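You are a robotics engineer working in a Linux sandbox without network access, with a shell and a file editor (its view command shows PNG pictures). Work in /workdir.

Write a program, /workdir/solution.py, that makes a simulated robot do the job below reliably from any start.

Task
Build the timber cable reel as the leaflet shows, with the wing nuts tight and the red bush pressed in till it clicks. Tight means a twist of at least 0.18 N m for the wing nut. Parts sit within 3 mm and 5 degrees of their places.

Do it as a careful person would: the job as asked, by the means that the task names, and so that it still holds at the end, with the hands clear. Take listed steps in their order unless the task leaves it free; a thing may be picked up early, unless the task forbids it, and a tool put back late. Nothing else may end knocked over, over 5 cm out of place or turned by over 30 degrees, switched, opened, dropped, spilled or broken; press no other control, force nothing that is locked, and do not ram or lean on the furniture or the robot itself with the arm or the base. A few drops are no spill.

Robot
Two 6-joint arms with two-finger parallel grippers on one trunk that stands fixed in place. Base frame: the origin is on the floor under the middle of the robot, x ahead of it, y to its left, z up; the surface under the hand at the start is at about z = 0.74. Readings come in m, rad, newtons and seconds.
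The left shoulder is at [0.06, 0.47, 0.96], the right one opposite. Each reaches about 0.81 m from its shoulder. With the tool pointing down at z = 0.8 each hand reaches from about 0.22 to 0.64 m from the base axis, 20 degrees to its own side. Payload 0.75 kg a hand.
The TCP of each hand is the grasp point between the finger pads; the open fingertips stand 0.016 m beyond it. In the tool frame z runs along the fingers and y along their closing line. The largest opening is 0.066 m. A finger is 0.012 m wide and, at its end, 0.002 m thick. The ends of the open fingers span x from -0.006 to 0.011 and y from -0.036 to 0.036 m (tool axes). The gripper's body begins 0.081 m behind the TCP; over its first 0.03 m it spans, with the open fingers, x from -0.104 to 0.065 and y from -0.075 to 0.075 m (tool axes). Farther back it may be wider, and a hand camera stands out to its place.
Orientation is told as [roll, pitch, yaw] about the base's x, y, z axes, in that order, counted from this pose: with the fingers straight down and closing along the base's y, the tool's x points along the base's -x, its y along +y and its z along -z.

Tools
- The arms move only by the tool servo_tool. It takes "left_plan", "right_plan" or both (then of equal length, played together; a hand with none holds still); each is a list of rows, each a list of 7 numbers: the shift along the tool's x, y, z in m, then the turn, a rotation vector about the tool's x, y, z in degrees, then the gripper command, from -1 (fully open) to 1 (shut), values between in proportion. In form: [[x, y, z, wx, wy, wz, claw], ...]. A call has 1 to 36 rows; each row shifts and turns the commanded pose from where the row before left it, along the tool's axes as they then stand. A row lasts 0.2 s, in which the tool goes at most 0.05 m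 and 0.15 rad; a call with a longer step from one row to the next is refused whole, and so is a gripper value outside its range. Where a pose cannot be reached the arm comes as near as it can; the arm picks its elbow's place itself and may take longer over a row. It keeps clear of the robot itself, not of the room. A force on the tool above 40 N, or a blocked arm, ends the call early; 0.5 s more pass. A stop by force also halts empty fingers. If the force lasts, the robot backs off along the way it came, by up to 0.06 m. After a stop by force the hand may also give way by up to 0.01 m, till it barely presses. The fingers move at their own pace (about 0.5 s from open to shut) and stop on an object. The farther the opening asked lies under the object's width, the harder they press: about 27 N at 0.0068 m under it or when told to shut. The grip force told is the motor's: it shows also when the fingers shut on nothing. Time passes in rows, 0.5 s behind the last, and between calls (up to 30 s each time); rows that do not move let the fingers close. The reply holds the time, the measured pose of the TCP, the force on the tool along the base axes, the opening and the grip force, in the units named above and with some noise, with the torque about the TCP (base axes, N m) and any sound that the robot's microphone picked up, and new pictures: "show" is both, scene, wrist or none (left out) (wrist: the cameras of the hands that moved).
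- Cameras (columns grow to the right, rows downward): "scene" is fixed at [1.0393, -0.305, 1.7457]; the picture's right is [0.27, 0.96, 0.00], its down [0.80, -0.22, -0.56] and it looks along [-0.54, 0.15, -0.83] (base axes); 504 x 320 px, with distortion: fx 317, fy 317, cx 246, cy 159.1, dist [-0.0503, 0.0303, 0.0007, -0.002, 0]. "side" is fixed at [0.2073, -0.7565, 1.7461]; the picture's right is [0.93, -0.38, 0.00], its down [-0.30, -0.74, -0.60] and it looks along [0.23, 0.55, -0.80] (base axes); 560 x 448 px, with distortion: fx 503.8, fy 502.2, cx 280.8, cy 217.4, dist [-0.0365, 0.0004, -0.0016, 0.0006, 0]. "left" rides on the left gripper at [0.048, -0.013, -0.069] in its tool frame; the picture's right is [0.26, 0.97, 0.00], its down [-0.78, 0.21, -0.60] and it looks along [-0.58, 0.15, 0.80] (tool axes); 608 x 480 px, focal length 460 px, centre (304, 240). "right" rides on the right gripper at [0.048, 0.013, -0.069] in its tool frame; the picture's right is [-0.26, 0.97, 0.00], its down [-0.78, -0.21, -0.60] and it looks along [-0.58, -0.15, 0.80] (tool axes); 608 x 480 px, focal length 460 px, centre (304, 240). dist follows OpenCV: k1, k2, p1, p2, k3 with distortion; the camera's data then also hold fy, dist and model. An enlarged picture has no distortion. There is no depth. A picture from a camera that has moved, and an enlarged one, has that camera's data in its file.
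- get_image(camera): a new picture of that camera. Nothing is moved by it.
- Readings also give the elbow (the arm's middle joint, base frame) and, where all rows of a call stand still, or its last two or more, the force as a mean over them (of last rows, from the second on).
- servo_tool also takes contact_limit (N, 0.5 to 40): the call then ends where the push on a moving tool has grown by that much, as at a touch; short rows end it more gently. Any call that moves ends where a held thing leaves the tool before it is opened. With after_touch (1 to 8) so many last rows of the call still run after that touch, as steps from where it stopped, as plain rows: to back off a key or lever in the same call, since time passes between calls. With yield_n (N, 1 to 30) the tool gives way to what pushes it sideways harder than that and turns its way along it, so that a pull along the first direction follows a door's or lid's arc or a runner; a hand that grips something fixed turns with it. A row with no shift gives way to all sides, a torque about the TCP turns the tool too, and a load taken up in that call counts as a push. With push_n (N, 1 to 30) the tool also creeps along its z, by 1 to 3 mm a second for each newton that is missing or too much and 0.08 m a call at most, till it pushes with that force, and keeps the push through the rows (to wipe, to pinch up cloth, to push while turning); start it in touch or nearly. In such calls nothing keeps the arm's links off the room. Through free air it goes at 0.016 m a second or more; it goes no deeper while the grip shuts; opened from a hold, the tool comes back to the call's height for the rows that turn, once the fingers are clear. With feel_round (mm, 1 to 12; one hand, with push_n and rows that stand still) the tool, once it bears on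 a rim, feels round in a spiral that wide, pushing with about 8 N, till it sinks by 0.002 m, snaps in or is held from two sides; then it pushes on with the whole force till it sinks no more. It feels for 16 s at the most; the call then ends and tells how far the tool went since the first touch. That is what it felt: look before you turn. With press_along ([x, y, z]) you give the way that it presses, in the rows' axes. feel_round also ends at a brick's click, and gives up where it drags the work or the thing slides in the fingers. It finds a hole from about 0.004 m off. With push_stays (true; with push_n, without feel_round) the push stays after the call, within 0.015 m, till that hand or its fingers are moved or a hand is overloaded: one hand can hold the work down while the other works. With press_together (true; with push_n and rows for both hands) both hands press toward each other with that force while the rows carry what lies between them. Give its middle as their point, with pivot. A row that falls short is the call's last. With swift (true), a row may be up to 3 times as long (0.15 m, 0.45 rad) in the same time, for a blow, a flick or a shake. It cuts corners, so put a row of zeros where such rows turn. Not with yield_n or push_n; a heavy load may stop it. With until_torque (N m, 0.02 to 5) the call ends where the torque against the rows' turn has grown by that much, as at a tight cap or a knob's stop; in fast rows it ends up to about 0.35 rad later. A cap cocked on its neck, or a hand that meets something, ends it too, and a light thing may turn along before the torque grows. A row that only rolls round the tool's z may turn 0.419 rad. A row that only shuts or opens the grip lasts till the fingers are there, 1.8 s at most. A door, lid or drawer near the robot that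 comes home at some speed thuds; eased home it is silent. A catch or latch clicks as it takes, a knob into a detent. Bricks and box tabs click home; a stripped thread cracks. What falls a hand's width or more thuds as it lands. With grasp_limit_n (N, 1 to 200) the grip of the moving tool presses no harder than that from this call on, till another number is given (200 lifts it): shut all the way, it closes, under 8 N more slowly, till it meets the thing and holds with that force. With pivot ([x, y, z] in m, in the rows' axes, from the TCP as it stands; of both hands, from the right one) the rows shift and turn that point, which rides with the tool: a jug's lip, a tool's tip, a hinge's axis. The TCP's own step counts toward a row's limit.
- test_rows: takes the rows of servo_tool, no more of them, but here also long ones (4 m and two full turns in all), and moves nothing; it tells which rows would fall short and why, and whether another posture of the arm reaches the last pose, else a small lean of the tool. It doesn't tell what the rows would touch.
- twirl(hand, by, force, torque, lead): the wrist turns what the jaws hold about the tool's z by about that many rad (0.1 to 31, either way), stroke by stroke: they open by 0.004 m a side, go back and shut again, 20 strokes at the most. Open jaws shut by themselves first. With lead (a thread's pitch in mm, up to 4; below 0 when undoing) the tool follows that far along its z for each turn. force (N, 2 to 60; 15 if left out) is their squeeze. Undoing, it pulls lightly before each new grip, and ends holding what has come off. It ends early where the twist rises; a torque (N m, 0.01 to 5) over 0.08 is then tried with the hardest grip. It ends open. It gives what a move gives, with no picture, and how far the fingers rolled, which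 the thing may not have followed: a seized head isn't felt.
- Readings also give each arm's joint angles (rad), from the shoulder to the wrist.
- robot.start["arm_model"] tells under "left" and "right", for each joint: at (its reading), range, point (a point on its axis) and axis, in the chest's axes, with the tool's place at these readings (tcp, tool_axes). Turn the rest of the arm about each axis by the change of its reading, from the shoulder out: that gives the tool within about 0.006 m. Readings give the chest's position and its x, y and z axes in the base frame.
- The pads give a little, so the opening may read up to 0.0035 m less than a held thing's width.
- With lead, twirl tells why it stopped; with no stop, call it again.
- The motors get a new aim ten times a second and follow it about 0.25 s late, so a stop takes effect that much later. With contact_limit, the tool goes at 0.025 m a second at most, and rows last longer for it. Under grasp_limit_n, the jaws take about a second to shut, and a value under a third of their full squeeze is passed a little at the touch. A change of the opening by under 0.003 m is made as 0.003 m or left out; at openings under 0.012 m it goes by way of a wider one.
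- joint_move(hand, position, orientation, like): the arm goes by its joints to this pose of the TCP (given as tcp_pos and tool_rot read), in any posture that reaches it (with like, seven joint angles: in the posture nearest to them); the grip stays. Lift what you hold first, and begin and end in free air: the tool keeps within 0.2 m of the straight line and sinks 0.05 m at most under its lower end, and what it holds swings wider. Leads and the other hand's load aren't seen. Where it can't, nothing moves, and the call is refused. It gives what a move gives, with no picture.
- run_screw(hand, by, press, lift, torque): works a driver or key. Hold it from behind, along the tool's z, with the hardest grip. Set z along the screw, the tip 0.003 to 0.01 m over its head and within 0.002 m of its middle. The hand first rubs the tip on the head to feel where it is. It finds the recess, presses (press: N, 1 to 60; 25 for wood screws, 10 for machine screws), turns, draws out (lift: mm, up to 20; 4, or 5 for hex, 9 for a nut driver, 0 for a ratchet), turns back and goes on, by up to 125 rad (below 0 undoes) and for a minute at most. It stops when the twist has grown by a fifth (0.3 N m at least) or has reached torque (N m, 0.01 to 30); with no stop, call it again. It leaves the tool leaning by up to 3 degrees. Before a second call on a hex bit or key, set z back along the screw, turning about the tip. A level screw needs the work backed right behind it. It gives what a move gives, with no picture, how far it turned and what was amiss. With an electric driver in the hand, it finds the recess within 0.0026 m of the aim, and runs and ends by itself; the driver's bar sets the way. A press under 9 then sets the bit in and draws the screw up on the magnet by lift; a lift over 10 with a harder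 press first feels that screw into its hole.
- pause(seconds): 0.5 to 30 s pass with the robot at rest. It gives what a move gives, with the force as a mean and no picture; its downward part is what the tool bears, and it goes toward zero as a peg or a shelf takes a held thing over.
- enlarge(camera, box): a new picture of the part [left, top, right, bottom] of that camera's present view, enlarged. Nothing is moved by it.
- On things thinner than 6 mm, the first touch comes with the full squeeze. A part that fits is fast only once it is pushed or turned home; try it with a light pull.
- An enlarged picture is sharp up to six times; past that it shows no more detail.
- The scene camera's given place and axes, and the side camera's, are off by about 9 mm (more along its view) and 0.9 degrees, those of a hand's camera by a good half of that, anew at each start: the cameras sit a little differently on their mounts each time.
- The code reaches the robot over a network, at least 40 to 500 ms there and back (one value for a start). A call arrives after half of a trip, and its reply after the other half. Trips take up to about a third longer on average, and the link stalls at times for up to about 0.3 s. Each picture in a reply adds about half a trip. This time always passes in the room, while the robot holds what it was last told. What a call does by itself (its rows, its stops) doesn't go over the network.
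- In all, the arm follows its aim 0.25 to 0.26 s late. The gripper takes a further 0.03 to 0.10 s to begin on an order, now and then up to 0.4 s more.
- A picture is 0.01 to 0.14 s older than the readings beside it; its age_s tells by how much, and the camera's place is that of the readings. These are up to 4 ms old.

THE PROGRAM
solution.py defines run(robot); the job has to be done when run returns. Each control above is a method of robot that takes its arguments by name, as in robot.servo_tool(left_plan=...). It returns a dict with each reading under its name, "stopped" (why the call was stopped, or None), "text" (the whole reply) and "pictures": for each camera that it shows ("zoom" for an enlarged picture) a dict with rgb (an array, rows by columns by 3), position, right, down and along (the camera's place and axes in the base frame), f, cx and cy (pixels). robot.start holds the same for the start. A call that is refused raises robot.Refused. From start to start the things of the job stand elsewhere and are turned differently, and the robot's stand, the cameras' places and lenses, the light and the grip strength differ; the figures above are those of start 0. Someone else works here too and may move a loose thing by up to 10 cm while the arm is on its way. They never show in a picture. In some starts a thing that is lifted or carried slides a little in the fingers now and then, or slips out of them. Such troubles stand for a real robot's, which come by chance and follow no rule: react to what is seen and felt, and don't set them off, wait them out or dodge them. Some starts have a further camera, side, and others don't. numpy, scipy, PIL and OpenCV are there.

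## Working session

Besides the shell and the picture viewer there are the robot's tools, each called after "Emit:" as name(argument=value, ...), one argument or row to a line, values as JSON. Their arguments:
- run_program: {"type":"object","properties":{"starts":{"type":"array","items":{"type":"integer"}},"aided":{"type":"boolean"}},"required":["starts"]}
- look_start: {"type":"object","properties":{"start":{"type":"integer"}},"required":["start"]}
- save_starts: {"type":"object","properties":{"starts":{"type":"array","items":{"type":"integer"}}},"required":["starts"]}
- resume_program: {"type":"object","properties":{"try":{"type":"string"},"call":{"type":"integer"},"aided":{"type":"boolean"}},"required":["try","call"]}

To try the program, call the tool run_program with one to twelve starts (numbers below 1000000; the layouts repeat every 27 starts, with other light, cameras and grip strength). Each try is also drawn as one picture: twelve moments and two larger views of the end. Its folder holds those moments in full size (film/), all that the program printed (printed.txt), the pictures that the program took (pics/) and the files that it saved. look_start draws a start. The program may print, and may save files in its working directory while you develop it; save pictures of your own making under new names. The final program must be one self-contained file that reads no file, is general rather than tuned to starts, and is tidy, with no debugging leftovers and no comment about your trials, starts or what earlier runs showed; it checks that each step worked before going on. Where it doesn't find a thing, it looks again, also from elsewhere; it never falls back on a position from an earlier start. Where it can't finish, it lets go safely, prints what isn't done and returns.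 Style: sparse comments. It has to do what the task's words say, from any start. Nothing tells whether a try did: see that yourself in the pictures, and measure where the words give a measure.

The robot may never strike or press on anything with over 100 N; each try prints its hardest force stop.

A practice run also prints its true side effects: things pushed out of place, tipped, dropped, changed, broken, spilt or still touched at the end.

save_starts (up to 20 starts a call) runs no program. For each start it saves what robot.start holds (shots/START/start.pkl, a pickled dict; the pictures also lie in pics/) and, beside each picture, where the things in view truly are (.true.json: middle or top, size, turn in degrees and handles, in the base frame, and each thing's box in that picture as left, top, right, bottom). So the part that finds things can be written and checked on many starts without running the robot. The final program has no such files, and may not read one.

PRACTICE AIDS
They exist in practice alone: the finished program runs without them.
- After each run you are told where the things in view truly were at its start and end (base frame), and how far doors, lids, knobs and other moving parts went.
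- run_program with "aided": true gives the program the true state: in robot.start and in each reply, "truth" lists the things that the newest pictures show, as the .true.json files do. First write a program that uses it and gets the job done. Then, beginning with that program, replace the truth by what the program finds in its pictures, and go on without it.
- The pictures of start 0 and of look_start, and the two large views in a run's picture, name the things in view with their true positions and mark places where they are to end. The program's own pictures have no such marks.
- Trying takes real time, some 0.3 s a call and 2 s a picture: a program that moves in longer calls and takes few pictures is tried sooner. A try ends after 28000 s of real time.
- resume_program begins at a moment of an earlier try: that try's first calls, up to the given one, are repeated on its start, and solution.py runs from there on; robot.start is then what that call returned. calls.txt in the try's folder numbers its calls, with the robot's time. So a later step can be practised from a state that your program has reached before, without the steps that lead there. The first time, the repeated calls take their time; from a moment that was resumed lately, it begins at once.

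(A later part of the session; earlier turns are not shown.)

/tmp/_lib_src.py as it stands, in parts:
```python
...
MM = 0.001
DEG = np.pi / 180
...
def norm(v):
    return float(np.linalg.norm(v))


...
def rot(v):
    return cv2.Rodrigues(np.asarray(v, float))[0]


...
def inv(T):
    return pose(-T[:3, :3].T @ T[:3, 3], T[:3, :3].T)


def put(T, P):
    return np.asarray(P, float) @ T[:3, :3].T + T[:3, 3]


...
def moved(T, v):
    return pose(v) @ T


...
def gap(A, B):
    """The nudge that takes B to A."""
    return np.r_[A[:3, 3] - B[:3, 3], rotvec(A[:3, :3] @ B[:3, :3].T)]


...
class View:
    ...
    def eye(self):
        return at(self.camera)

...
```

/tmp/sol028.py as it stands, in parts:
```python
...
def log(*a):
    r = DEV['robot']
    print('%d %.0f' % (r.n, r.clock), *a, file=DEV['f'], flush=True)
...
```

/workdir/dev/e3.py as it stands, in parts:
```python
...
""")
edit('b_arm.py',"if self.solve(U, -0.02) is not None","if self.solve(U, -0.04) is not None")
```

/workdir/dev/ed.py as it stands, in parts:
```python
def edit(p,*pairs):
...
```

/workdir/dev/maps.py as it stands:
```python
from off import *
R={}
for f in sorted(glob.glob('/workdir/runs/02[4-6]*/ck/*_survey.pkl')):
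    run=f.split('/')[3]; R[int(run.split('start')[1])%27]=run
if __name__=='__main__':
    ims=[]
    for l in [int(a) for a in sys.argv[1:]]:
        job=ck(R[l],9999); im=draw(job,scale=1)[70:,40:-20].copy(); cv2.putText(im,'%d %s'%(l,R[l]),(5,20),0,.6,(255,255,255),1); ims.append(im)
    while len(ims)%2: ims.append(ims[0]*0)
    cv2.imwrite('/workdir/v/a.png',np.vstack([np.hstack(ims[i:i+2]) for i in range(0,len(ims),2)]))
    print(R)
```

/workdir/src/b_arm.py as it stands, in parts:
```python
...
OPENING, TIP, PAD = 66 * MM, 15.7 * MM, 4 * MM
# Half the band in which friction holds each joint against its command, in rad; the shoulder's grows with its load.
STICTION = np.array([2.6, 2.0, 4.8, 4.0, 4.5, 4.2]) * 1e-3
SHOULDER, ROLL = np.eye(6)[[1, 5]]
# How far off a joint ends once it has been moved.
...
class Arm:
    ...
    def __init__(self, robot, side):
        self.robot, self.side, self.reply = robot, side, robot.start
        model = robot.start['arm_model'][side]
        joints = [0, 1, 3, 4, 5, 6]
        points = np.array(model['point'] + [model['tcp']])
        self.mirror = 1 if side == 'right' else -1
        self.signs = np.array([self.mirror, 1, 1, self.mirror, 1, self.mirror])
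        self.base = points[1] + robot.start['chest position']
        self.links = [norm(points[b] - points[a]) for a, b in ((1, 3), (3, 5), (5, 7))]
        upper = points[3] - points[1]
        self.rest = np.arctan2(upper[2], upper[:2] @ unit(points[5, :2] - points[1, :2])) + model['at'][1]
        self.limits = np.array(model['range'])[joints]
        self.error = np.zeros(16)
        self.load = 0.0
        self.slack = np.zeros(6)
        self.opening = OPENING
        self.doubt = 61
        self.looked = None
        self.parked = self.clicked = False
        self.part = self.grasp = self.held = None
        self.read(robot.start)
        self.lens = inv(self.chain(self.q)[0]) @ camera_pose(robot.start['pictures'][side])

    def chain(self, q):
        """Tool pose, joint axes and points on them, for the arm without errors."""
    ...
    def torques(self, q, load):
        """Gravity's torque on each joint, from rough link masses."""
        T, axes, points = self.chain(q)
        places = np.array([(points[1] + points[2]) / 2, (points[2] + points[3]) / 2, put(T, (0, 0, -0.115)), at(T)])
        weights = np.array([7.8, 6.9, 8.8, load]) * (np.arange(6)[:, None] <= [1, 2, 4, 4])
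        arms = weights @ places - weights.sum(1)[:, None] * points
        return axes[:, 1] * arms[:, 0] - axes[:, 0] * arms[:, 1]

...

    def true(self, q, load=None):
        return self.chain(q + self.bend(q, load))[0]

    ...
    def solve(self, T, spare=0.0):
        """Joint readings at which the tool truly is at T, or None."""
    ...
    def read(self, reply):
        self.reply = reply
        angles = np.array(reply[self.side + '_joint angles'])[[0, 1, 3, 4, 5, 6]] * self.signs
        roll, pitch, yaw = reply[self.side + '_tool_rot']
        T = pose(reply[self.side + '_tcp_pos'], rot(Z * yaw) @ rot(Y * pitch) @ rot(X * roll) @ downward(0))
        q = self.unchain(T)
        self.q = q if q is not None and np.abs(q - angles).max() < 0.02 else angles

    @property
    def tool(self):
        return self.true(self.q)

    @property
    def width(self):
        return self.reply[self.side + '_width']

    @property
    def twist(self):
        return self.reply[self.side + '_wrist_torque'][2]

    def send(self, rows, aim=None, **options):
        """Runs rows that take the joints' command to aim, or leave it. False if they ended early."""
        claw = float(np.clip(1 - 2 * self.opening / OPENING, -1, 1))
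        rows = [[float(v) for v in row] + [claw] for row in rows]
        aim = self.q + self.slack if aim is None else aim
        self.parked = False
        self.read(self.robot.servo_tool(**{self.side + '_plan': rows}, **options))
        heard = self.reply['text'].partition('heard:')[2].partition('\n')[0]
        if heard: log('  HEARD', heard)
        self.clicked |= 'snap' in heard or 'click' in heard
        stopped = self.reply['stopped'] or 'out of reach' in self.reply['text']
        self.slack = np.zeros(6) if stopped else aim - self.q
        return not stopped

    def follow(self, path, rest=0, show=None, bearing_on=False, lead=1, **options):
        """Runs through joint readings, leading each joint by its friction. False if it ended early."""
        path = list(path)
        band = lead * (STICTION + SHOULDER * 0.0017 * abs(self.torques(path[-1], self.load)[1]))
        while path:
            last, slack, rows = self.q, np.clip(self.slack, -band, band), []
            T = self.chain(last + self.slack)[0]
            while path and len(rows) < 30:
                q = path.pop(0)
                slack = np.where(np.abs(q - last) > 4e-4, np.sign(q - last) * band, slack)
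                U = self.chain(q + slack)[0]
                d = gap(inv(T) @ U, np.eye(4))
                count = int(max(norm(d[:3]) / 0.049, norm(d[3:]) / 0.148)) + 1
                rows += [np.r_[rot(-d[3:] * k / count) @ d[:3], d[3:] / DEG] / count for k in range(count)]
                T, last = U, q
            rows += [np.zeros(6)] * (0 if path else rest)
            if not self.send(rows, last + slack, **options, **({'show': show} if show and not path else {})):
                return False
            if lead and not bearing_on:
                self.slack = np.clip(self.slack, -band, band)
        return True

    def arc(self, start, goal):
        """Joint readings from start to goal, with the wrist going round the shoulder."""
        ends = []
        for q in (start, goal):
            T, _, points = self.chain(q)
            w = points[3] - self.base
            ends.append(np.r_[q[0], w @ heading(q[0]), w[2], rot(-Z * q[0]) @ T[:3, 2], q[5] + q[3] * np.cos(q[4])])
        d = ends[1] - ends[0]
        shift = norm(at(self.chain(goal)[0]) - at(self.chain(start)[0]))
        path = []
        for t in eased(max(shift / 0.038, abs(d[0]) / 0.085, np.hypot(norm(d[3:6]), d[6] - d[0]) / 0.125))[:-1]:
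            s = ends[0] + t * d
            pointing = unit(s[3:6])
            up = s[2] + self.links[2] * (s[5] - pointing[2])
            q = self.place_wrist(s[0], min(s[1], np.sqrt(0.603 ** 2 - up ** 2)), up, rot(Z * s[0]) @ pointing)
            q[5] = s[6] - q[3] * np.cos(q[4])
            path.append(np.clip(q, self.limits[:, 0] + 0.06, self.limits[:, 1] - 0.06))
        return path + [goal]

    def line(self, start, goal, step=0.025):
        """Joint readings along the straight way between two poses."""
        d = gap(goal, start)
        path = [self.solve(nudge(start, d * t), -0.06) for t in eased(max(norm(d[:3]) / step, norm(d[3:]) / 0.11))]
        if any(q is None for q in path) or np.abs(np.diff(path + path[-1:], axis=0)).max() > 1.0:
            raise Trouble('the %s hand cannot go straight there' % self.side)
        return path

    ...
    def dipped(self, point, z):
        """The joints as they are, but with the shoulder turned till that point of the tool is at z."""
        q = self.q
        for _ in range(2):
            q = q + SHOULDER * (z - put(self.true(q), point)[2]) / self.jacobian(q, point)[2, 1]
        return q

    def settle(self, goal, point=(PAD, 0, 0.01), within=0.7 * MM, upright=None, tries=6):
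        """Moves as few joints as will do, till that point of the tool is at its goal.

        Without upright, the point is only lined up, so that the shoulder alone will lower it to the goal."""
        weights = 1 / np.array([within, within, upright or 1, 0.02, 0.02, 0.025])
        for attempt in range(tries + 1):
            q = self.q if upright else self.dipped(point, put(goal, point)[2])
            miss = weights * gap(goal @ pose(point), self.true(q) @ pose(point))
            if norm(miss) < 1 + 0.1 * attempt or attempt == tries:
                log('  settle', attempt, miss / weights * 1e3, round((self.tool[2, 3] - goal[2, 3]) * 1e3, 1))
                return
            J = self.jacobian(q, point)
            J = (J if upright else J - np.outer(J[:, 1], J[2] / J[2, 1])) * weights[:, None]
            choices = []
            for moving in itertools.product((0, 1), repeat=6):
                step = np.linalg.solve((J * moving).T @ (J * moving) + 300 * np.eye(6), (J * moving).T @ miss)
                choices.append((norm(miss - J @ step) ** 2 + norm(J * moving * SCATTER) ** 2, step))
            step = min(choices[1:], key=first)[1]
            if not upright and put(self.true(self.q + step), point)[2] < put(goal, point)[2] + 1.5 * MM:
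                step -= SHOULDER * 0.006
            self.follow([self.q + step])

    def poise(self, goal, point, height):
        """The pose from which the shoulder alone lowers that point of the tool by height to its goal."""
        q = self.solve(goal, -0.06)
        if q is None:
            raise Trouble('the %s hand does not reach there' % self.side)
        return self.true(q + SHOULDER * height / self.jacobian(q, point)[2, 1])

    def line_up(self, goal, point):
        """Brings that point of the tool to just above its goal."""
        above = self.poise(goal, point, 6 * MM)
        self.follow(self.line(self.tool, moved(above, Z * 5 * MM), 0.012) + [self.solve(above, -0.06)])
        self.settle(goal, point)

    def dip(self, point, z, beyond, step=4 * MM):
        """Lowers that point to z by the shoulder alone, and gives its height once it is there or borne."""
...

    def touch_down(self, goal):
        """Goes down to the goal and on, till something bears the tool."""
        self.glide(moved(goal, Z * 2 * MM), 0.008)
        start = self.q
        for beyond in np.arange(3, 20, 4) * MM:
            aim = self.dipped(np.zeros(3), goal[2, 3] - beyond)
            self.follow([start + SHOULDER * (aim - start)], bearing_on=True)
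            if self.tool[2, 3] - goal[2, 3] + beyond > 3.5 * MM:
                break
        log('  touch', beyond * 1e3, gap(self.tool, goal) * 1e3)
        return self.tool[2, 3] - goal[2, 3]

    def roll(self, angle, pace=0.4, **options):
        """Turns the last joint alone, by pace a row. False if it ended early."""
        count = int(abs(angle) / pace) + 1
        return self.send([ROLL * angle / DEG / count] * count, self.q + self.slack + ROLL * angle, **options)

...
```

```bash
cd /workdir; cat src/i_job.py
```

```text
# ---------------------------------------------------------------- building

SEATS = {TUBE: [flat(0, 0, FLOOR)],
         STAVE: [flat(0, 0, FLOOR, a) @ pose(X * 72.5 * MM) for a in np.arange(22.5, 360, 45) * DEG],
         UPPER: [UPPER_SEAT],
         WASHER: [pose(rod + Z * DECK) for rod in RODS],
         NUT: [pose(rod + Z * (DECK + 4 * MM)) for rod in RODS],
         BUSH: [flat(0, 0, DECK + 8.5 * MM)]}

PATIENCE = 24
# How far off the aim, in mm, a part is tried after each miss.
ASIDE = np.array([(0, 0), (0, 0), (2, 0), (-1.5, 0), (0, 1), (-2.5, 0), (1.5, 0), (0, -1), (0, 0)]) * MM
FIRST_TURN, WRIST_END, LEAD = 5.0, 2.7, PITCH / (2 * np.pi)


class Job(Site):
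    def empty_seats(self, kind):
        return [seat for seat in SEATS[kind]
                if not any(other is kind and norm(at(taken) - at(seat)) < 0.01 for other, taken in self.built)]

    def next_seat(self, kind):
        """The far seats first, so that the last and tightest one is nearest to the arm."""
        def way_round(seat):
            return (bearing(at(self.reel @ seat) - at(self.reel)) - bearing(self.right.base - at(self.reel)) - 0.4) % (2 * np.pi)
        return min(self.empty_seats(kind), key=way_round)

    def fetch(self, kind, seat, turns, leaning, opening=None, grasps=None):
        """Takes such a part in the right hand, for the seat under one of those turns; None if it is only brought nearer."""
        parts = sorted(self.placed(kind), key=lambda part: norm(part.middle - self.right.base) + 0.1 * len(part.failed))
        if not parts:
            return self.search(kind)
        goals = [(0, self.reel @ seat @ flat(0, 0, 0, turn)) for turn in turns]
        grasps = [grasp for grasp in grasps or kind.grasps if grasp.tilt < leaning]
        use = functools.partial(self.best_move, self.right, grasps=grasps, goals=goals, leaning=leaning, opening=opening)
        for part in parts:
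            cost, grasp, goal = use(Room(self.heights(part)), part)
            log('fetch', kind.name, round(cost, 2))
            if cost > 3 + 1.5 * part.hops and self.shift(part, use):
                return None
            if cost < np.inf:
                seat = inv(self.reel) @ goal
                self.pick(self.right, part, grasp)
                return seat
        raise Trouble('no hand can move the %s' % kind.name)

    def aim(self, seat):
        """The tool's pose that seats the held part, by a look at both the part and the reel."""
        arm = self.right
        view = arm.look()
        held = self.see_held(arm, view)
        return self.sight_reel(view, [held]) @ seat @ inv(arm.held)

    def insert(self, goal, depth, beyond=5 * MM, least=None):
        """Lines the part up over an opening that deep and lowers it in. True if it went home."""
        arm, foot = self.right, at(self.right.held)
        entry = moved(goal, Z * (depth - 1 * MM))
        arm.line_up(entry, foot)
        level = put(entry, foot)[2]
        entered = arm.dip(foot, level - 5 * MM, 8 * MM) < level - 2.5 * MM
        left = arm.press(goal, beyond, 0.005) if entered else depth
        log('  insert', entered, gap(arm.tool @ arm.held, goal @ arm.held) * 1e3)
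        self.check_hold(arm)
        if left > (least or 3.5 * MM):
            arm.glide(moved(arm.tool, Z * (depth + 6 * MM - arm.tool[2, 3] + goal[2, 3])), 0.01)
        return left <= (least or 3.5 * MM)

    def approach(self, seat, offset, aim=None):
        """Takes the held part near its seat and aims from there."""
        arm = self.right
        for last in (False, True):
            self.go(arm, moved(self.reel @ seat @ inv(arm.held), offset), rest=1, show='wrist')
            try:
                return (aim or self.aim)(seat)
            except Moved:
                if last:
                    raise
                self.find_reel()

    def lower_in(self, seat, offset, depth, aim=None, **options):
        arm = self.right
        goal = self.approach(seat, offset, aim)
        for attempt in range(3):
            if attempt:
                arm.glide(moved(goal, offset), 0.015, rest=1, show='wrist')
                goal = (aim or self.aim)(seat)
            aside = goal[:3, :2] @ ASIDE[self.misses % len(ASIDE)] * (1, 1, 0)
            self.misses += 1
            if self.insert(moved(goal, aside), depth, **options):
                self.misses = 0
                return
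        raise Trouble('the %s does not go in' % arm.part.kind.name)

    def leave(self, seat, room=6 * MM):
        arm, part = self.right, self.right.part
        self.check_hold(arm)
        self.let_go(arm, room)
        self.record(part, seat)

    def record(self, part, seat):
        """Counts the part as built, and checks that it sits in its seat."""
        arm = self.right
        self.loose.remove(part)
        self.built.append((part.kind, seat))
        arm.opening = OPENING
        arm.follow([arm.q], rest=2, show='wrist')
        self.confirm(self.built[-1], arm.look())

    def sits(self, view, entry):
        """Whether this picture shows the built part in its seat."""
        kind, seat = entry
        try:
            reel = self.sight_reel(view)
        except Moved:
            return False
        if kind is UPPER:
            return lean_of(reel) < 0.03 and abs(reel[2, 3] - BENCH) < 3.5 * MM
        built, self.built = self.built, [other for other in self.built if other is not entry]
        seen = self.see(view, Part(kind, reel @ seat, kind.rests[0]), 2 * MM)
        self.built = built
        if seen is None:
            return False
        miss = gap(seen @ pose(kind.middle), reel @ seat @ pose(kind.middle))
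        log('  sits', kind.name, miss * 1e3)
        return norm(miss[:2]) < 3 * MM and abs(miss[2]) < 3.5 * MM

    def confirm(self, entry, view):
        """Checks a built part in that picture, and if need be from other sides."""
        kind, seat = entry
        if self.sits(view, entry):
            return
        self.find_reel()
        for turn in (0, 1.2, -1.2):
            view = self.view_of(self.right, put(self.reel @ seat, kind.middle), 0.22, turn)
            if view and self.sits(view, entry):
                return
        self.built = [other for other in self.built if other is not entry]
        raise Lost(Part(kind, self.reel @ seat, kind.rests[0]), at(self.reel @ seat))

    def inspect(self, kinds):
        """Checks that the built parts of those kinds are all still in their seats."""
        self.find_reel()
        view = self.view_of(self.right, at(self.reel) + Z * DECK, 0.26) or self.right.look()
        for entry in list(self.built):
            if entry[0] in kinds:
                self.confirm(entry, view)

    def fit_tube(self, seat):
        seat = self.fetch(TUBE, seat, TURNS, 0.6)
        if seat is not None:
            self.lower_in(seat, Z * 0.03, PLY - FLOOR)
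            self.leave(seat)

    def fit_stave(self, seat):
        seat = self.fetch(STAVE, seat, [0], 0.55, 0.025)
        if seat is not None:
            self.lower_in(seat, Z * 0.022 + (self.reel @ seat)[:3, 0] * 0.014, PLY - FLOOR)
            self.leave(seat, 4 * MM)

    def aim_from_aside(self, seat):
        """Like aim, but the flange hides the reel from its own hand's camera, so the left one looks."""
        arm = self.right
        self.see_held(arm, arm.look())
        view = self.view_of(self.left, at(self.reel) + Z * 0.07, 0.36, lean=0.6, beside=True)
        if view is None:
            return self.reel @ seat @ inv(arm.held)
        held = arm.tool @ arm.held
        fit = Fit([view], UPPER.shape, held, [4 * MM, 4 * MM, 3 * MM, 0.02, 0.02, 0.02], (10, 6, 3, 2))
        reel = self.see_reel(view, [(UPPER.shape, fit.T)])
        log('  aside', round(fit.share, 2), fit.seen, gap(fit.T, held) * 1e3)
        snap('aside', view, [(UPPER.shape, fit.T)])
        if reel is None:
            raise Moved()
        if fit.share > 0.6:
            self.reel = moved(self.reel, (at(reel @ seat) - at(fit.T) - at(self.reel) + at(held)) * (1, 1, 0))
        return self.reel @ seat @ inv(arm.held)

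    def fit_upper(self, seat):
        if all(part.support < BENCH + 0.05 for part in self.placed(UPPER)):
            self.inspect([TUBE, STAVE])
        seat = self.fetch(UPPER, seat, np.arange(4) * np.pi / 2, 0.6)
        if seat is not None:
            depth = ROD_TOP - seat[2, 3]
            self.lower_in(seat, Z * (depth + 0.014), depth, self.aim_from_aside, beyond=10 * MM)
            self.leave(seat)

    def fit_washer(self, seat):
        seat = self.fetch(WASHER, seat, TURNS, 0.2)
        if seat is not None:
            self.lower_in(seat, Z * 0.04, ROD_TOP - DECK, beyond=3 * MM)
            self.leave(seat)

    def start_nut(self, seat):
        """Sets the held nut on its rod and turns it till a light pull no longer lifts it."""
        arm = self.right
        seats = [moved(seat, Z * THREAD) @ flat(0, 0, 0, turn) for turn in TURNS]
        seat = min(seats, key=lambda seat: abs(arm.unchain(self.reel @ seat @ inv(arm.held))[5] + FIRST_TURN / 2))
        for _ in range(4):
            goal, foot = self.approach(seat, Z * 0.025), at(arm.held)
            arm.line_up(goal, foot)
            height = arm.dip(foot, put(goal, foot)[2] - 2.5 * MM, 0)
            log('  on rod', (height - put(goal, foot)[2]) * 1e3, foot * 1e3)
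            arm.roll(FIRST_TURN, 0.3, until_torque=0.2)
            rep('started', arm)
            self.check_hold(arm)
            start, height = arm.q, put(arm.tool, foot)[2]
            arm.follow([arm.dipped(foot, height + 8 * MM)], bearing_on=True)
            rep('pulled', arm)
            if put(arm.tool, foot)[2] < height + 3 * MM:
                arm.follow([start], lead=0)
                return flat(*at(seat)[:2], seat[2, 3] - FIRST_TURN * LEAD, yaw_of(inv(self.reel) @ arm.tool @ arm.held))
            arm.glide(moved(arm.tool, Z * 0.015), 0.01)
        raise Trouble('the wing nut does not take the thread')

    def fit_nut(self, seat):
        if self.fetch(NUT, seat, TURNS, 0.1, grasps=BY_BARREL) is not None:
            nut = self.right.part
            nut.begun, nut.failed = self.start_nut(seat), []
            nut.T = self.let_go(self.right)

    def by_wings(self, nut):
        """The tool's pose on the nut's wing tips that leaves the wrist the longest stroke."""
        poses = [nut.T @ flat(0, 0, 0, turn) @ BY_WINGS.T for turn in (0, np.pi)]
        return min(poses, key=lambda T: (self.right.unchain(T)[5] + WRIST_END) % (2 * np.pi))

    def wind(self, nut):
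        """Runs a started nut down by its wing tips, stroke by stroke, till it is tight."""
        arm, drags = self.right, [0.06]
        seat = min(SEATS[NUT], key=lambda seat: norm(at(seat) - at(nut.begun)))
        nut.T, arm.opening = self.reel @ nut.begun, BY_WINGS.opening
        self.go(arm, self.by_wings(nut) @ BACK, rest=1, show='wrist')
        view = arm.look()
        nut.T = self.sight_reel(view) @ nut.begun
        for stroke in range(24):
            seen = self.see(view, nut, 4 * MM)
            if seen is None:
                self.doubt(nut, 'the wing nut is not seen on its rod')
            nut.T = nut.seated(seen, BENCH + max(nut.begun[2, 3], seat[2, 3]))
            goal = min((nut.T @ flat(0, 0, 0, turn) @ BY_WINGS.T for turn in (0, np.pi)), key=lambda T: norm(gap(T, arm.tool)))
            if not stroke:
                arm.glide(goal, 0.015)
            arm.settle(goal, within=1.3 * MM, upright=1.8 * MM, tries=4)
            arm.grip(0)
            rep('shut', arm)
            start, tight = arm.q[5], False
            if abs(arm.width - BY_WINGS.width + 1.5 * MM) < 2 * MM:
                if arm.roll(WRIST_END - start, 0.2, until_torque=0.15):
                    drags.append(arm.twist)
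                else:
                    tight = self.tighten(np.median(drags)) > 0.21
                rep('turned %.1f' % ((nut.begun[2, 3] - seat[2, 3]) * 1e3), arm)
            nut.T = nut.T @ flat(0, 0, (start - arm.q[5]) * LEAD, start - arm.q[5])
            nut.begun = flat(*at(seat)[:2], nut.T[2, 3] - BENCH, yaw_of(inv(self.reel) @ nut.T))
            arm.grip(BY_WINGS.opening)
            if tight:
                arm.glide(arm.raised(arm.tool @ BACK, 0), 0.015)
                return self.record(nut, flat(*at(seat), yaw_of(nut.begun)))
            arm.roll(arm.unchain(self.by_wings(nut))[5] - arm.bend(arm.q)[5] - arm.q[5], show='wrist')
            view = arm.look()
        raise Trouble('the wing nut does not come tight')

    def tighten(self, drag):
        """Turns on in small steps, till finger-tight or the fingers slip; gives the twist reached beyond the drag."""
        arm, twists = self.right, [0.0] * 3
        width, best = arm.width, 0.0
        while len(twists) < 15 and arm.q[5] < WRIST_END + 0.1 and arm.width > width - 0.5 * MM and best < 0.275:
            arm.roll(0.04)
            twists.append(arm.twist - drag)
            best = max(best, np.mean(twists[-3:]))
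        log('  tighten', drag, np.array(twists[3:]) * 100, best)
        return best

    def fit_bush(self, seat):
        seat = self.fetch(BUSH, seat, TURNS, 0.3)
        if seat is not None:
            bush, self.right.clicked = self.right.part, False
            self.lower_in(seat, Z * 0.035, SPIGOT, beyond=2 * MM, least=4.5 * MM)
            self.check_hold(self.right)
            bush.begun, bush.failed = seat, []
            bush.T = self.let_go(self.right)

    def press_home(self, bush):
        """Presses on the bush's collar with the fingertips, harder and harder till it clicks."""
        arm, room = self.right, Room(self.heights(bush))
        if not arm.clicked:
            bush.T, arm.opening = self.reel @ bush.begun, ON_COLLAR[0].opening
            grasp = min(ON_COLLAR, key=lambda grasp: self.access(arm, room, bush.T @ grasp.T, grasp.opening))
            self.go(arm, bush.T @ grasp.T @ BACK, rest=1, show='wrist')
            view = arm.look()
            bush.T = self.sight_reel(view) @ bush.begun
            seen = self.see(view, bush, 4 * MM)
            if seen is None or norm((at(seen) - at(bush.T))[:2]) > 4 * MM:
                self.doubt(bush, 'the bush is not seen in the hub')
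            goal = bush.T @ grasp.T
            arm.line_up(moved(goal, Z * 4 * MM), np.array([PAD, 0, TIP]))
            q = arm.solve(goal, -0.06)
            for beyond in np.arange(0, 39, 6) * MM:
                going = arm.follow([arm.borne_down(q, beyond)], rest=2, bearing_on=True)
                rep('press %d' % (beyond * 1e3), arm)
                if arm.clicked or not going or arm.tool[2, 3] < goal[2, 3] - 5 * MM:
                    break
            arm.follow([arm.q], lead=0)
            arm.glide(goal @ BACK, 0.015)
            if not arm.clicked:
                raise Trouble('the bush does not click')
        self.record(bush, bush.begun)

    def doubt(self, part, why):
        """Gives a half-fitted part up for lost once it has been missed a few times."""
        part.failed.append(why)
        raise Lost(part, part.middle) if len(part.failed) > 2 else Trouble(why)

    def search(self, kind, place=None):
        """Looks for missing parts of that kind, lying in any way: first near that place, then all over."""
        levels = BENCH + np.array([0, FLOOR, PLY] + [DECK] * self.decked + [SEATS[kind][0][2, 3]] * (kind is UPPER))
        rounds = [(arm, target, turn) for turn in (0, 0.9, -0.9) for arm in self.arms for target in self.lookouts(arm)]
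        if place is not None:
            arm = min(self.arms, key=lambda arm: norm(place - arm.base))
            rounds = [(arm, np.r_[place[:2], BENCH + self.heights()[cell_of(place)] / 2], turn) for turn in (0, 0.9)] + sorted(
                rounds, key=lambda look: norm(look[1] - place) + abs(look[2]))
        tried = []
        for arm, target, turn in rounds:
            view = self.view_of(arm, target, 0.38, turn)
            for part in find_parts([view], kind, kind.rests, levels, None, self.things()) if view else []:
                if self.is_new(part) and sum(norm(part.middle - middle) < 0.012 for middle in tried) < 2:
                    tried.append(part.middle)
                    self.enter(self.look_closer(part, 0.6 * (-1) ** len(tried)))
                    if not self.missing(kind):
                        return
        if not self.placed(kind):
            raise Trouble('a %s cannot be found' % kind.name)

    def supports(self, part):
        """The levels on which the part may lie, where it is."""
        discs = [(self.reel, DECK if self.decked else PLY)] + [(other.T, PLY) for other in self.placed(UPPER)]
        heights = np.maximum(self.ground, paint([(Shape(1).bulk(cylinder(RIM_RADIUS, 0, top)), T) for T, top in discs]))
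        levels = set(np.round(heights[self.top & (distance_to(part.middle) < 0.012)] / (2 * MM)) * 2)
        levels |= {RACK_FLOOR / MM} if RACK_TOP / MM in levels else set()
        levels |= {seat[2, 3] / MM for seat in self.seats_near(part, 0.025)}
        return BENCH + np.array(sorted(levels)) * MM

    def seats_near(self, part, reach):
        return [seat for seat in self.empty_seats(part.kind) if norm((at(self.reel @ seat) - part.middle)[:2]) < reach]

    def look_closer(self, rough, turn):
        """What a picture from close by shows of a part that was seen from afar."""
        kind, reach = rough.kind, rough.kind.radius + 0.03
        arms = sorted(self.arms, key=lambda arm: norm(rough.middle - arm.base))
        view = next(filter(None, (self.view_of(arm, rough.middle, 0.17 + kind.radius, turn) for arm in arms)), None)
        window = rough.middle[:2] - reach, rough.middle[:2] + reach
        found = find_parts([view], kind, kind.rests, self.supports(rough), window, self.things()) if view else []
        log('  closer', kind.name, round(rough.score, 2), rough.middle * 1e3, self.supports(rough) * 1e3, [(round(p.score, 2), p.middle * 1e3) for p in found])
        if view: snap('closer', view, [(kind.shape, p.T) for p in found[:2]])
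        found = [part for part in found if norm((part.middle - rough.middle)[:2]) < 0.02
                 and (np.abs(self.supports(part) - part.support) < 3 * MM).any()]
        for part in found:
            # What stands on a rod or has clicked home is not to be pulled at.
            if part.rest is kind.rests[0] and (kind is NUT or kind is BUSH and self.right.clicked):
                for seat in self.seats_near(part, 0.012):
                    part.begun = flat(*at(seat), yaw_of(inv(self.reel) @ part.T))
        return found[:1]

    def step(self):
        """Does the next piece of the job. False once nothing is left."""
        if self.top is None:
            self.survey()
            return True
        if not self.built and norm((at(self.reel) - self.right.base)[:2]) > WITHIN_REACH:
            self.bring_near()
            return True
        for part in self.loose:
            if part.begun is not None:
                (self.wind if part.kind is NUT else self.press_home)(part)
                return True
        steps = self.fit_tube, self.fit_stave, self.fit_upper, self.fit_washer, self.fit_nut, self.fit_bush
        for kind, fit in zip(KINDS, steps):
            if self.empty_seats(kind):
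                if kind not in (TUBE, UPPER) or not self.free_hemmed_in():
                    fit(self.next_seat(kind))
                return True
        self.inspect([UPPER, NUT, BUSH])
        return False

    def put_away(self, arm):
        """Sets down what the hand holds, at a free place."""
        part, room = arm.part, Room(self.heights(arm.part))
        goals = [(cost + (rest is not part.kind.rests[0]), flat(*spot, yaw) @ rest.T, rest)
                 for cost, spot in self.spots(part, {arm}) for yaw in TURNS for rest in {part.kind.rests[0], part.rest}]
        goals = [(cost + self.access(arm, room, self.resting(arm, room, goal), arm.grasp.opening), goal, rest)
                 for cost, goal, rest in goals]
        cost, goal, rest = min(goals, key=first, default=[np.inf] * 3)
        if cost == np.inf:
            raise Trouble('there is no room to set the %s down' % part.kind.name)
        self.set_down(arm, goal, rest)

    def withdraw(self, arm):
        """Opens an empty hand and draws it back, if it is among things."""
        if arm.part is None and Room(self.heights()).over(np.vstack(hand_at(arm.tool, arm.width)), 10) < 0.02:
            arm.grip(min(max(arm.width + 0.012, arm.opening), OPENING))
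            with contextlib.suppress(Trouble):
                arm.glide(arm.raised(arm.tool @ BACK, 0), 0.015)

    def recover(self, trouble):
        """Gets the hands clear and finds out how things stand."""
        for arm in self.arms:
            self.withdraw(arm)
        if isinstance(trouble, Lost) and trouble.part in self.loose:
            self.loose.remove(trouble.part)
        if isinstance(trouble, Moved):
            self.find_reel()
        for arm in self.arms:
            if arm.part is not None:
                self.put_away(arm)
        if isinstance(trouble, Lost):
            self.search(trouble.part.kind, trouble.place)

    def work(self):
        """Goes on till the reel is built, or till many steps in a row have brought it no further."""
        trouble, most, idle = None, 0, 0
        while idle < PATIENCE:
            try:
                if trouble:
                    self.recover(trouble)
                    trouble = None
                if not self.step():
                    return None
            except (Trouble, self.robot.Refused) as error:
                log('TROUBLE', repr(error))
                trouble = error
            most, idle = max(most, len(self.built)), (idle + 1) * (len(self.built) <= most)
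        return trouble or Trouble('no step brings the job any further')

    def finish(self):
        """Lets go of anything held and takes the hands clear."""
        for action in (self.lay_down, self.withdraw, self.park):
            for arm in self.arms:
                with contextlib.suppress(Trouble, self.robot.Refused):
                    action(arm)

    def lay_down(self, arm):
        if arm.part is not None:
            try:
                self.put_away(arm)
            finally:
                if arm.part is not None:
                    cargo = put(arm.tool @ arm.held, arm.part.kind.skin)
                    arm.touch_down(moved(arm.tool, -Z * Room(self.heights(arm.part)).over(cargo, 2)))
                    self.let_go(arm)

    def undone(self):
        left = [(len(self.empty_seats(kind)), kind.name) for kind in KINDS]
        return ', '.join('%d x %s' % pair for pair in left if pair[0]) or 'the last check'
```

```bash
cd /workdir/dev; ls; cat cmdev.py; cat ed.py; cat dry.py
```

```text
__pycache__
base.py
cal2.pkl
cal2.py
cal3.py
cal4.py
cmd1.py
cmd2.py
cmd3.py
cmd4.py
cmdev.py
cmdfit.py
cmdset.py
cmdset2.py
cmdtune.py
cov.py
cov2.py
ctrack.py
dd.py
dry.py
e1.py
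e2.py
e3.py
e4.py
e5.py
e6.py
e7.py
e8.py
e9.py
ed.py
ef.py
fg.py
fg2.py
fl1.pkl
fl1.py
fl2.pkl
fl2.py
fl3.py
fz.py
geo1.py
geo2.py
geo3.py
hev.py
hev2.py
hev3.py
hl.py
hl2.py
hlib.py
hook.py
hset.py
ins.py
insb.py
kin1.py
kin2.py
kin3.py
lay.py
lib.py
m_bush.py
m_fin.py
m_low.py
m_nut.py
m_rack.py
m_rack2.py
m_stave.py
m_tube.py
m_up.py
maps.py
maps2.py
meas.py
miss.py
np.py
nps.py
off.py
poses.pkl
pv.py
q0.py
replay.py
resume.txt
rv.py
show.py
sl.py
sl2.py
sl3.py
sm.py
sn.py
st.py
st2.py
stp.py
t1.py
t2.py
t3.py
t8.py
t_d.py
t_f.py
t_s.py
tab.py
tr.py
tt.py
tt2.py
tube.py
tube2.py
v1.py
v2.py
vp.py
w86.py
why.py
from ctrack import *
DATA=pickle.load(open('/tmp/cmdset2.pkl','rb'))
def mk(start,pics,side):
    r=R(); r.start=dict(start,pictures=pics); return Arm(r,side)
def old(a,q,load):
    t=a.torques(q,load); return 0*t, STICTION+SHOULDER*.0017*abs(t[1])
def model(P):
    def f(a,q,load):
        t=a.torques(q,0); l=a.torques(q,1)-t
        return -(P['sag']*t+P['soft']*l*load)*1e-3,(P['band']+P['slope']*abs(t+l*load))*1e-3
    return f
P0=dict(sag=np.array([0,2.6,2.2,10,4,0]),soft=np.array([0,6,8,30,30,0]),band=np.array([2.,4.2,5,2.3,3.4,3]),slope=np.array([0,1.4,.8,0,0,0]))
def evaluate(f,mode,sets,gain=1.0,thr=2e-3,detail=None):
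    errs=[]
    for name,side,start,pics,calls in sets:
        a=mk(start,pics,side); slack=f(a,a.q,0)[0]
        for c in calls:
            q=c['q0'].copy(); C=a.chain(q+slack)[0]; ok=True; sg=np.zeros(6); N=len(c['rows'])
            for i,row in enumerate(c['rows']):
                C=C@pose(row[:3],rot(row[3:6]*DEG))
                if i<N-7: continue
                qc=a.unchain(C)
                if qc is None: ok=False; break
                qc=c['q']+wrap(qc-c['q'])
                sag,band=f(a,qc,c['load'])
                new=np.clip(q,qc-sag-band,qc-sag+band); sg=np.where(abs(new-q)>3e-4,np.sign(new-q),sg); q=new
            sag,band=f(a,c['q'],c['load'])
            if c['stop'] or not ok: slack=sag*(mode!='old'); continue
            if not c['touch'] and np.abs(c['rows'][:,:6]).sum()>0 and c['q'][4]>.3:
                d=gap(a.chain(c['q'])[0],a.chain(q)[0]); dist=norm(at(a.chain(c['q'])[0])-at(a.chain(c['q0'])[0]))
                errs.append(np.r_[dist,d*1e3,c['load'],c['q'][2]])
                if detail is not None: detail.append((name,side,c['n'],errs[-1],(c['q']-q)*1e3,sg))
            slack=qc-c['q']
            if not c['touch']:
                slack=np.clip(slack,sag-band,sag+band)
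                if mode=='dir':
                    dq=c['q']-c['q0']; s=np.where((N>3)&(sg!=0),sg,np.sign(dq)*(abs(dq)>thr))
                    slack=np.where(s!=0,slack+gain*(sag+s*band-slack),slack)
    return np.array(errs)
def report(tag,E):
    s=tag
    for lo,hi in((0,.012),(.012,.08),(.08,.3),(.3,2)):
        e=E[(E[:,0]>=lo)&(E[:,0]<hi)]; h=np.hypot(e[:,1],e[:,2]); z=abs(e[:,3])
        s+=' | n%d xy %.1f %.1f z %.1f %.1f (%.1f)'%(len(e),*np.percentile(h,(68,95)),*np.percentile(z,(68,95)),e[:,3].mean())
    print(s,flush=True)
if __name__=='__main__':
    sets=DATA[::3]
    report('old     ',evaluate(old,'old',sets))
    report('old+dir ',evaluate(old,'dir',sets))
    report('sag     ',evaluate(model(P0),'clip',sets))
    report('sag+dir ',evaluate(model(P0),'dir',sets))
    report('sag+dir.5',evaluate(model(P0),'dir',sets,.5))
def edit(p,*pairs):
    p='/workdir/src/'+p; s=open(p).read()
    for a,b in zip(pairs[::2],pairs[1::2]):
        if isinstance(a,tuple):
            i=s.index(a[0]); j=s.index(a[1],i+1) if a[1] else len(s); s=s[:i]+b+s[j:]
        else:
            assert s.count(a)==1,(s.count(a),a); s=s.replace(a,b)
    open(p,'w').write(s)
"""Kinematic dry run of the planner over survey checkpoints."""
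from maps import *
import off,lib,multiprocessing,traceback
EV=[]
def _log(*a):
    if a[0] in('pick','set','TROUBLE','fetch','shift','site','drag'): EV.append(a)
lib.log=_log
def follow(s,path,**k):
    path=list(path); s.parked=False
    for q in path:
        if meets_trunk(s.chain(q)[0],s.opening or s._w): EV.append(('TRUNK',s.side,at(s.true(q))*1e3)); break
    if path: s.q=path[-1]
    return True
Arm.follow=follow; Arm.send=lambda s,*a,**k:True; Arm._w=0.007
Arm.width=property(lambda s: s.opening if s.opening>0 else s._w)
Arm.twist=property(lambda s:0.0)
Arm.settle=lambda s,*a,**k:None
def dip(s,point,z,*a): s.q=s.dipped(point,z); return z
Arm.dip=dip
def press(s,goal,*a): s.glide(goal); return 0
Arm.press=press; Arm.touch_down=press
def roll(s,a,*x,**k): s.q=s.q+ROLL*a; return True
Arm.roll=roll; Arm.look=lambda s:True
_pick=Job.pick
def pick(s,arm,part,grasp): arm._w=grasp.width-1.5*MM; return _pick(s,arm,part,grasp)
Job.pick=pick
_drag=Job.drag
def drag(s,t): s.right._w=.007; return _drag(s,t)
Job.drag=drag
Job.see=lambda s,v,part,*a:part.T
Job.see_reel=lambda s,*a,**k:s.reel
Job.see_held=lambda s,arm,v:(None,None)
Job.confirm=lambda s,*a:None
Job.find_reel=lambda s:s.view_of(s.right,at(s.reel),.36)
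def aside(s,seat):
    if s.view_of(s.left, at(s.reel) + Z * 0.07, 0.36, lean=0.6, beside=True) is None: EV.append(('NOASIDE',))
    return s.reel@seat@inv(s.right.held)
Job.aim_from_aside=aside
def start_nut(s,seat):
    arm=s.right; seats = [moved(seat, Z * THREAD) @ flat(0, 0, 0, turn) for turn in TURNS]
    seat = min(seats, key=lambda seat: abs(arm.unchain(s.reel @ seat @ inv(arm.held))[5] + FIRST_TURN / 2))
    g=s.approach(seat,Z*.025); arm.line_up(g,at(arm.held)); return seat
Job.start_nut=start_nut
def wind(s,nut):
    arm=s.right; nut.T,arm.opening=s.reel@nut.begun,BY_WINGS.opening
    s.go(arm,s.by_wings(nut)@BACK); arm.glide(s.by_wings(nut)); arm.glide(arm.raised(arm.tool@BACK,0)); s.record(nut,moved(nut.begun,-Z*THREAD))
Job.wind=wind
Job.press_home=lambda s,b:s.record(b,b.begun)
def scatter(job,rng,kinds):
    for p in job.loose:
        if p.kind in kinds:
            h=job.heights(p); free=depth_in(job.top&(h==0))
            for _ in range(500):
                if p.kind is NUT: xy=np.array([rng.uniform(.24,.7),rng.uniform(-.5,.45)])
                else: xy=p.middle[:2]+heading(rng.uniform(0,7))[:2]*rng.uniform(.03,.1)
                if free[cell_of(xy)]>(p.rest.extent+2*MM) and min(norm(xy-a.base[:2]) for a in job.arms)<.68 and xy[0]>.23:
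                    p.T=flat(*xy,BENCH,rng.uniform(0,7))@p.rest.T; break
def one(arg):
    l,seed=arg; del EV[:]; job=ck(R[l],9999); t=time.process_time()
    for a in job.arms: a.parked=False
    if seed: scatter(job,np.random.default_rng(seed*100+l),(NUT,BUSH,TUBE) if seed%2==0 else (NUT,))
    err=None
    try:
        for i in range(90):
            if not job.step(): break
        else: raise Trouble('loop')
    except Exception as e:
        err=repr(e) if isinstance(e,Trouble) else traceback.format_exc()
        os.chdir('/tmp'); save(job,'/tmp/dry_%d_%d.pkl'%(l,seed))
    picks=[e for e in EV if e[0]=='pick']
    out='%2d/%d built %2d picks %s cpu %.0f'%(l,seed,len(job.built),' '.join('%s%d'%(k.name[:2],sum(e[2]==k.name for e in picks)) for k in KINDS),time.process_time()-t)
    out+=' '+str([e for e in EV if e[0] in('TRUNK','NOASIDE')][:2] or '')
    if err: out+=' '+err+str([(p.kind.name[:4],np.round(p.middle[:2],3).tolist()) for p in job.loose if p.kind.name in err])
    if os.environ.get('V'): out+='\n'+'\n'.join(' '.join(map(str,e)) for e in EV)
    return out
if __name__=='__main__':
    seeds=[int(s) for s in sys.argv[1].split(',')]; ls=[int(a) for a in sys.argv[2:]] or sorted(R)
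    with multiprocessing.Pool(2) as P:
        for o in P.imap(one,[(l,s) for s in seeds for l in ls]): print(o,flush=True)
```

```bash
cd /workdir/dev; cat > e10.py <<'EOF'
from ed import edit
edit('b_arm.py',
("# Half the band in which friction holds", "SHOULDER, ROLL"),
"""# How far each joint gives under the arm's own weight and under a load, in rad per N m.
SAG, SOFTNESS = np.array([(0, 2.6, 2.2, 10, 4, 0), (0, 6, 8, 30, 18, 0)]) * 1e-3
# Half the band in which friction holds each joint against its command, in rad, and what each N m adds to it.
STICTION, DRAG = np.array([(2, 4.2, 5, 2.3, 3.4, 4), (0, 1.4, 0.8, 0, 0, 0)]) * 1e-3
PADS = np.array([PAD, 0, 0.01])
""",
"        self.slack = np.zeros(6)\n        self.opening = OPENING\n", "        self.opening = OPENING\n",
"        self.read(robot.start)\n", "        self.read(robot.start)\n        self.slack = self.droop(self.q)[0]\n",
"    def true(self, q, load=None):",
'''    def droop(self, q):
        """How far off the joints the command lies that bears their load, and friction's band round it."""
        own, loaded = self.torques(q, 0), self.torques(q, self.load)
        return -SAG * own - SOFTNESS * (loaded - own), STICTION + DRAG * np.abs(loaded)

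    def true(self, q, load=None):''',
"    def send(self, rows,",
'''    @property
    def borne(self):
        return self.reply[self.side + '_contact_force'][2] > 7.5

    def send(self, rows,''',
"self.slack = np.zeros(6) if stopped else aim - self.q", "self.slack = self.droop(self.q)[0] if stopped else aim - self.q",
("        \"\"\"Runs through joint readings, leading", "    def arc("),
'''        """Runs through joint readings, leading each joint by its sag and friction. False if it ended early."""
        path = list(path)
        while path:
            sag, band = self.droop(self.q)
            last, lag, rows = self.q, np.clip(self.slack - sag, -lead * band, lead * band), []
            T = self.chain(last + self.slack)[0]
            while path and len(rows) < 30:
                q = path.pop(0)
                sag, band = self.droop(q)
                lag = np.where(np.abs(q - last) > 4e-4, np.sign(q - last) * lead * band, lag)
                U = self.chain(q + sag + lag)[0]
                d = gap(inv(T) @ U, np.eye(4))
                count = int(max(norm(d[:3]) / 0.049, norm(d[3:]) / 0.148)) + 1
                rows += [np.r_[rot(-d[3:] * k / count) @ d[:3], d[3:] / DEG] / count for k in range(count)]
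                T, last = U, q
            rows += [np.zeros(6)] * (0 if path else rest)
            if not self.send(rows, last + sag + lag, **options, **({'show': show} if show and not path else {})):
                return False
            if lead and not bearing_on and not self.borne:
                self.slack = np.clip(self.slack, sag - band, sag + band)
        return True

''',
"def settle(self, goal, point=(PAD, 0, 0.01),", "def settle(self, goal, point=PADS,",
"            if norm(miss) < 1 + 0.1 * attempt or attempt == tries:",
"            if norm(miss) < 1 + 0.1 * attempt or attempt == tries or attempt and self.borne:",
("    def line_up(", "    def dip("),
'''    def line_up(self, goal, point, **options):
        """Brings that point of the tool to just above its goal."""
        above = self.poise(goal, point, 6 * MM)
        self.follow(self.line(self.tool, moved(above, Z * 5 * MM), 0.012) + [self.solve(above, -0.06)])
        self.settle(goal, point, **options)

''',
("    def touch_down(", "    def roll("),
'''    def touch_down(self, goal, within):
        """Lines up over the goal and goes down to it and on, till something bears the tool."""
        self.line_up(goal, PADS, within=within, tries=3)
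        start, last, level = self.q, np.inf, put(goal, PADS)[2]
        for beyond in np.arange(2, 20, 3.5) * MM:
            self.follow([start + SHOULDER * (self.dipped(PADS, level - beyond) - start)], bearing_on=True)
            height = put(self.tool, PADS)[2] - level
            if height + beyond > 2 * MM and (self.borne or height > last - 1.3 * MM):
                break
            last = height
        log('  touch', beyond * 1e3, gap(self.tool, goal) * 1e3, self.reply[self.side + '_contact_force'])

''')
EOF
python3 e10.py; grep -n "touch_down\|slack\|STICTION" ../src/*.py
```

```text
../src/b_arm.py:10:STICTION, DRAG = np.array([(2, 4.2, 5, 2.3, 3.4, 4), (0, 1.4, 0.8, 0, 0, 0)]) * 1e-3
../src/b_arm.py:40:        self.slack = self.droop(self.q)[0]
../src/b_arm.py:92:        return -SAG * own - SOFTNESS * (loaded - own), STICTION + DRAG * np.abs(loaded)
../src/b_arm.py:140:        aim = self.q + self.slack if aim is None else aim
../src/b_arm.py:147:        self.slack = self.droop(self.q)[0] if stopped else aim - self.q
../src/b_arm.py:155:            last, lag, rows = self.q, np.clip(self.slack - sag, -lead * band, lead * band), []
../src/b_arm.py:156:            T = self.chain(last + self.slack)[0]
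../src/b_arm.py:170:                self.slack = np.clip(self.slack, sag - band, sag + band)
../src/b_arm.py:301:    def touch_down(self, goal, within):
../src/b_arm.py:316:        return self.send([ROLL * angle / DEG / count] * count, self.q + self.slack + ROLL * angle, **options)
../src/g_hands.py:219:            arm.touch_down(goal)
../src/g_hands.py:264:        arm.touch_down(tool)
../src/i_job.py:448:                    arm.touch_down(moved(arm.tool, -Z * Room(self.heights(arm.part)).over(cargo, 2)))
../src/x_dev.py:26:    log('   ', tag, 'p', at(arm.tool) * 1e3, 'q6 %.3f' % r['right_joint angles'][6], 'w %.1f' % (r['right_width'] * 1e3), 'F', r['right_contact_force'], 'Tz', r['right_wrist_torque'][2], r['stopped'], r.get('sound', ''), 'sl', arm.slack * 1e3,
../src/y_exp.py:11:        T0=arm.chain(arm.q+arm.slack)[0]
```

```bash
cd /workdir/dev; cat off.py lib.py hook.py maps.py; cat vp.py; ls ../keep ../runs | head -120; df -h /workdir | tail -1
```

```text
from lib import *
import gzip,os,time
_x=open('/workdir/src/x_dev.py').read()
exec(_x[_x.index('def _ids'):_x.index('class Fake')])
class Rob:
    class Refused(Exception): pass
    def __init__(s): s.start=pickle.load(open('/workdir/shots/0/start.pkl','rb'))
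def ck(run,call):
    fs=sorted(glob.glob('/workdir/runs/%s/ck/*.pkl'%run))
    f=[f for f in fs if int(os.path.basename(f)[:4])<=call][-1]
    r=Rob(); job=restore(f,r)
    for k,v in Job(r).__dict__.items(): job.__dict__.setdefault(k,v)
    for p in job.loose:
        for k,v in Part(p.kind,p.T,p.rest).__dict__.items(): p.__dict__.setdefault(k,v)
    return job
def draw(job,marks=(),scale=1.4):
    h=job.heights()
    im=np.zeros(tuple(GRID)+(3,),np.uint8); im[job.top]=(70,110,70)
    im[h>0]=cv2.applyColorMap(np.clip(np.sqrt(h/0.34)*255,0,255).astype(np.uint8),cv2.COLORMAP_JET)[h>0]
    def px(p): c=cell_of(p); return int(c[1]),int(c[0])
    for a in job.arms:
        for r in (.4,.5,.58): cv2.circle(im,(int((a.base[1]-WORK_LOW[1])/CELL),int((a.base[0]-WORK_LOW[0])/CELL)),int(r/CELL),(200,200,200),1)
    for m in marks: cv2.circle(im,px(m),3,(255,0,255),-1)
    for p in job.loose:
        if p.kind is NUT: cv2.line(im,px(p.middle),px(p.middle+p.T[:3,2]*.03),(255,255,255),1)
    return cv2.resize(im[::-1,::-1],None,fx=scale,fy=scale,interpolation=cv2.INTER_NEAREST)
import glob
_src=''.join(open(f).read()+'\n' for f in sorted(glob.glob('/workdir/src/[a-w]_*.py')))
open('/tmp/_lib_src.py','w').write(_src)
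exec(compile(_src,'/tmp/_lib_src.py','exec'))
from hook import load,pic
import pickle,sys
np.set_printoptions(precision=2,suppress=True,linewidth=170)
class Fake:
    def __init__(s,start): s.start=start
def log(*a): pass
def snap(*a,**k): pass
import pickle, time
class Logged:
    """Wraps the robot and logs every call."""
    def __init__(s, robot, n0=0):
        s._r=robot; s.start=robot.start; s.Refused=robot.Refused; s.n=n0; s._f=open('log.pkl','wb'); s.t0=time.time(); s.npic=0
        s._dump('start',{},robot.start)
    def _dump(s,name,k,r):
        s.last=r; s.clock=r.get('clock',getattr(s,'clock',0))
        q={a:b for a,b in r.items() if a!='pictures'}
        q['pictures']={c:{a:b for a,b in p.items() if a!='rgb'} for c,p in r.get('pictures',{}).items()}
        for c in q['pictures']: q['pictures'][c]['sum']=int(r['pictures'][c]['rgb'][::7,::7].sum()); s.npic+=1
        pickle.dump((s.n,name,k,q),s._f); s._f.flush()
    def __getattr__(s,name):
        f=getattr(s._r,name)
        def g(**k):
            r=f(**k); s.n+=1; s._dump(name,k,r); return r
        return g
def load(run, pics=True):
    import glob, cv2, os, json, numpy as np
    d=run if '/' in run else '/workdir/runs/'+run
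    L=[]
    with open(d+'/log.pkl','rb') as f:
        while True:
            try: L.append(pickle.load(f))
            except EOFError: break
    files={}
    for j in sorted(glob.glob(d+'/pics/*.json'),key=lambda x:int(os.path.basename(x).split('_')[0])):
        if j.endswith('true.json'): continue
        files.setdefault(os.path.basename(j).split('_')[1][:-5],[]).append((j[:-5]+'.png',json.load(open(j))))
    for n,name,k,r in L:
        for c,p in r['pictures'].items():
            fl=files.get(c,[])
            for i,(fn,js) in enumerate(fl):
                if np.allclose(js['position'],p['position'],atol=1e-6) and abs(js['cx']-p['cx'])<.06 and abs(js.get('age_s',0)-p.get('age_s',0))<1e-6:
                    p['file']=fn; del fl[:i+1]; break
    return L
def pic(p):
    import cv2
    q=dict(p); q['rgb']=cv2.imread(p['file'])[...,::-1].copy(); return q
from off import *
R={}
for f in sorted(glob.glob('/workdir/runs/02[4-6]*/ck/*_survey.pkl')):
    run=f.split('/')[3]; R[int(run.split('start')[1])%27]=run
if __name__=='__main__':
    ims=[]
    for l in [int(a) for a in sys.argv[1:]]:
        job=ck(R[l],9999); im=draw(job,scale=1)[70:,40:-20].copy(); cv2.putText(im,'%d %s'%(l,R[l]),(5,20),0,.6,(255,255,255),1); ims.append(im)
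    while len(ims)%2: ims.append(ims[0]*0)
    cv2.imwrite('/workdir/v/a.png',np.vstack([np.hstack(ims[i:i+2]) for i in range(0,len(ims),2)]))
    print(R)
import sys,cv2,numpy as np
from hook import load
ims=[]
for a in sys.argv[1:]:
    s,ns=a.split(':'); L=load('/workdir/keep/'+s)
    for n in map(int,ns.split(',')):
        for m,name,k,r in L:
            if m>=n and any('file' in p for p in r['pictures'].values()):
                p=[p for p in r['pictures'].values() if 'file' in p][0]; i=cv2.resize(cv2.imread(p['file']),(608,480)); cv2.putText(i,'%s %d'%(s[-3:],m),(5,20),0,.7,(0,255,255),2); ims.append(i); break
c=2 if len(ims)<=4 else 3
while len(ims)%c: ims.append(ims[0]*0)
cv2.imwrite('/workdir/v/a.png',np.vstack([np.hstack(ims[i:i+c]) for i in range(0,len(ims),c)]))
../keep:
027_start57
027_start58
027_start60
027_start61
027_start65
027_start67
027_start69
027_start70
027_start72
027_start74
028_start81
028_start82
028_start83
028_start86
028_start89
028_start90
028_start91
028_start93
028_start95
028_start98
hev.pkl
hset_027.pkl
src_027
src_028

../runs:
003_start0
004_start0
005_start0
005_start20
006_start11
006_start20
006_start3
006_start7
007_start13
007_start15
007_start4
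007_start6
008_start0
008_start15
008_start22
008_start4
009_start22
009_start4
010_start22
011_start22
012_start0
012_start20
012_start22
012_start25
013_start0
013_start20
013_start22
013_start25
014_start0
014_start22
014_start25
015_start0
016_start0
017_start0
018_start0
019_start0
020_start0
021_start0
022_start0
023_start1
023_start10
023_start12
023_start14
023_start2
023_start5
023_start8
023_start9
024_start27
024_start28
024_start29
024_start30
024_start31
024_start32
024_start33
024_start34
024_start35
024_start36
024_start37
024_start38
025_start0
025_start1
025_start29
025_start32
025_start39
025_start40
025_start41
025_start42
025_start43
025_start44
026_start45
026_start46
026_start47
026_start48
026_start49
026_start50
026_start51
026_start52
026_start53
027_start57
027_start58
027_start60
027_start61
027_start65
027_start67
027_start69
027_start70
027_start72
027_start74
028_start81
028_start82
028_start83
028_start86
028_start89
/dev/vda        252G   14G   68G  17% /
```

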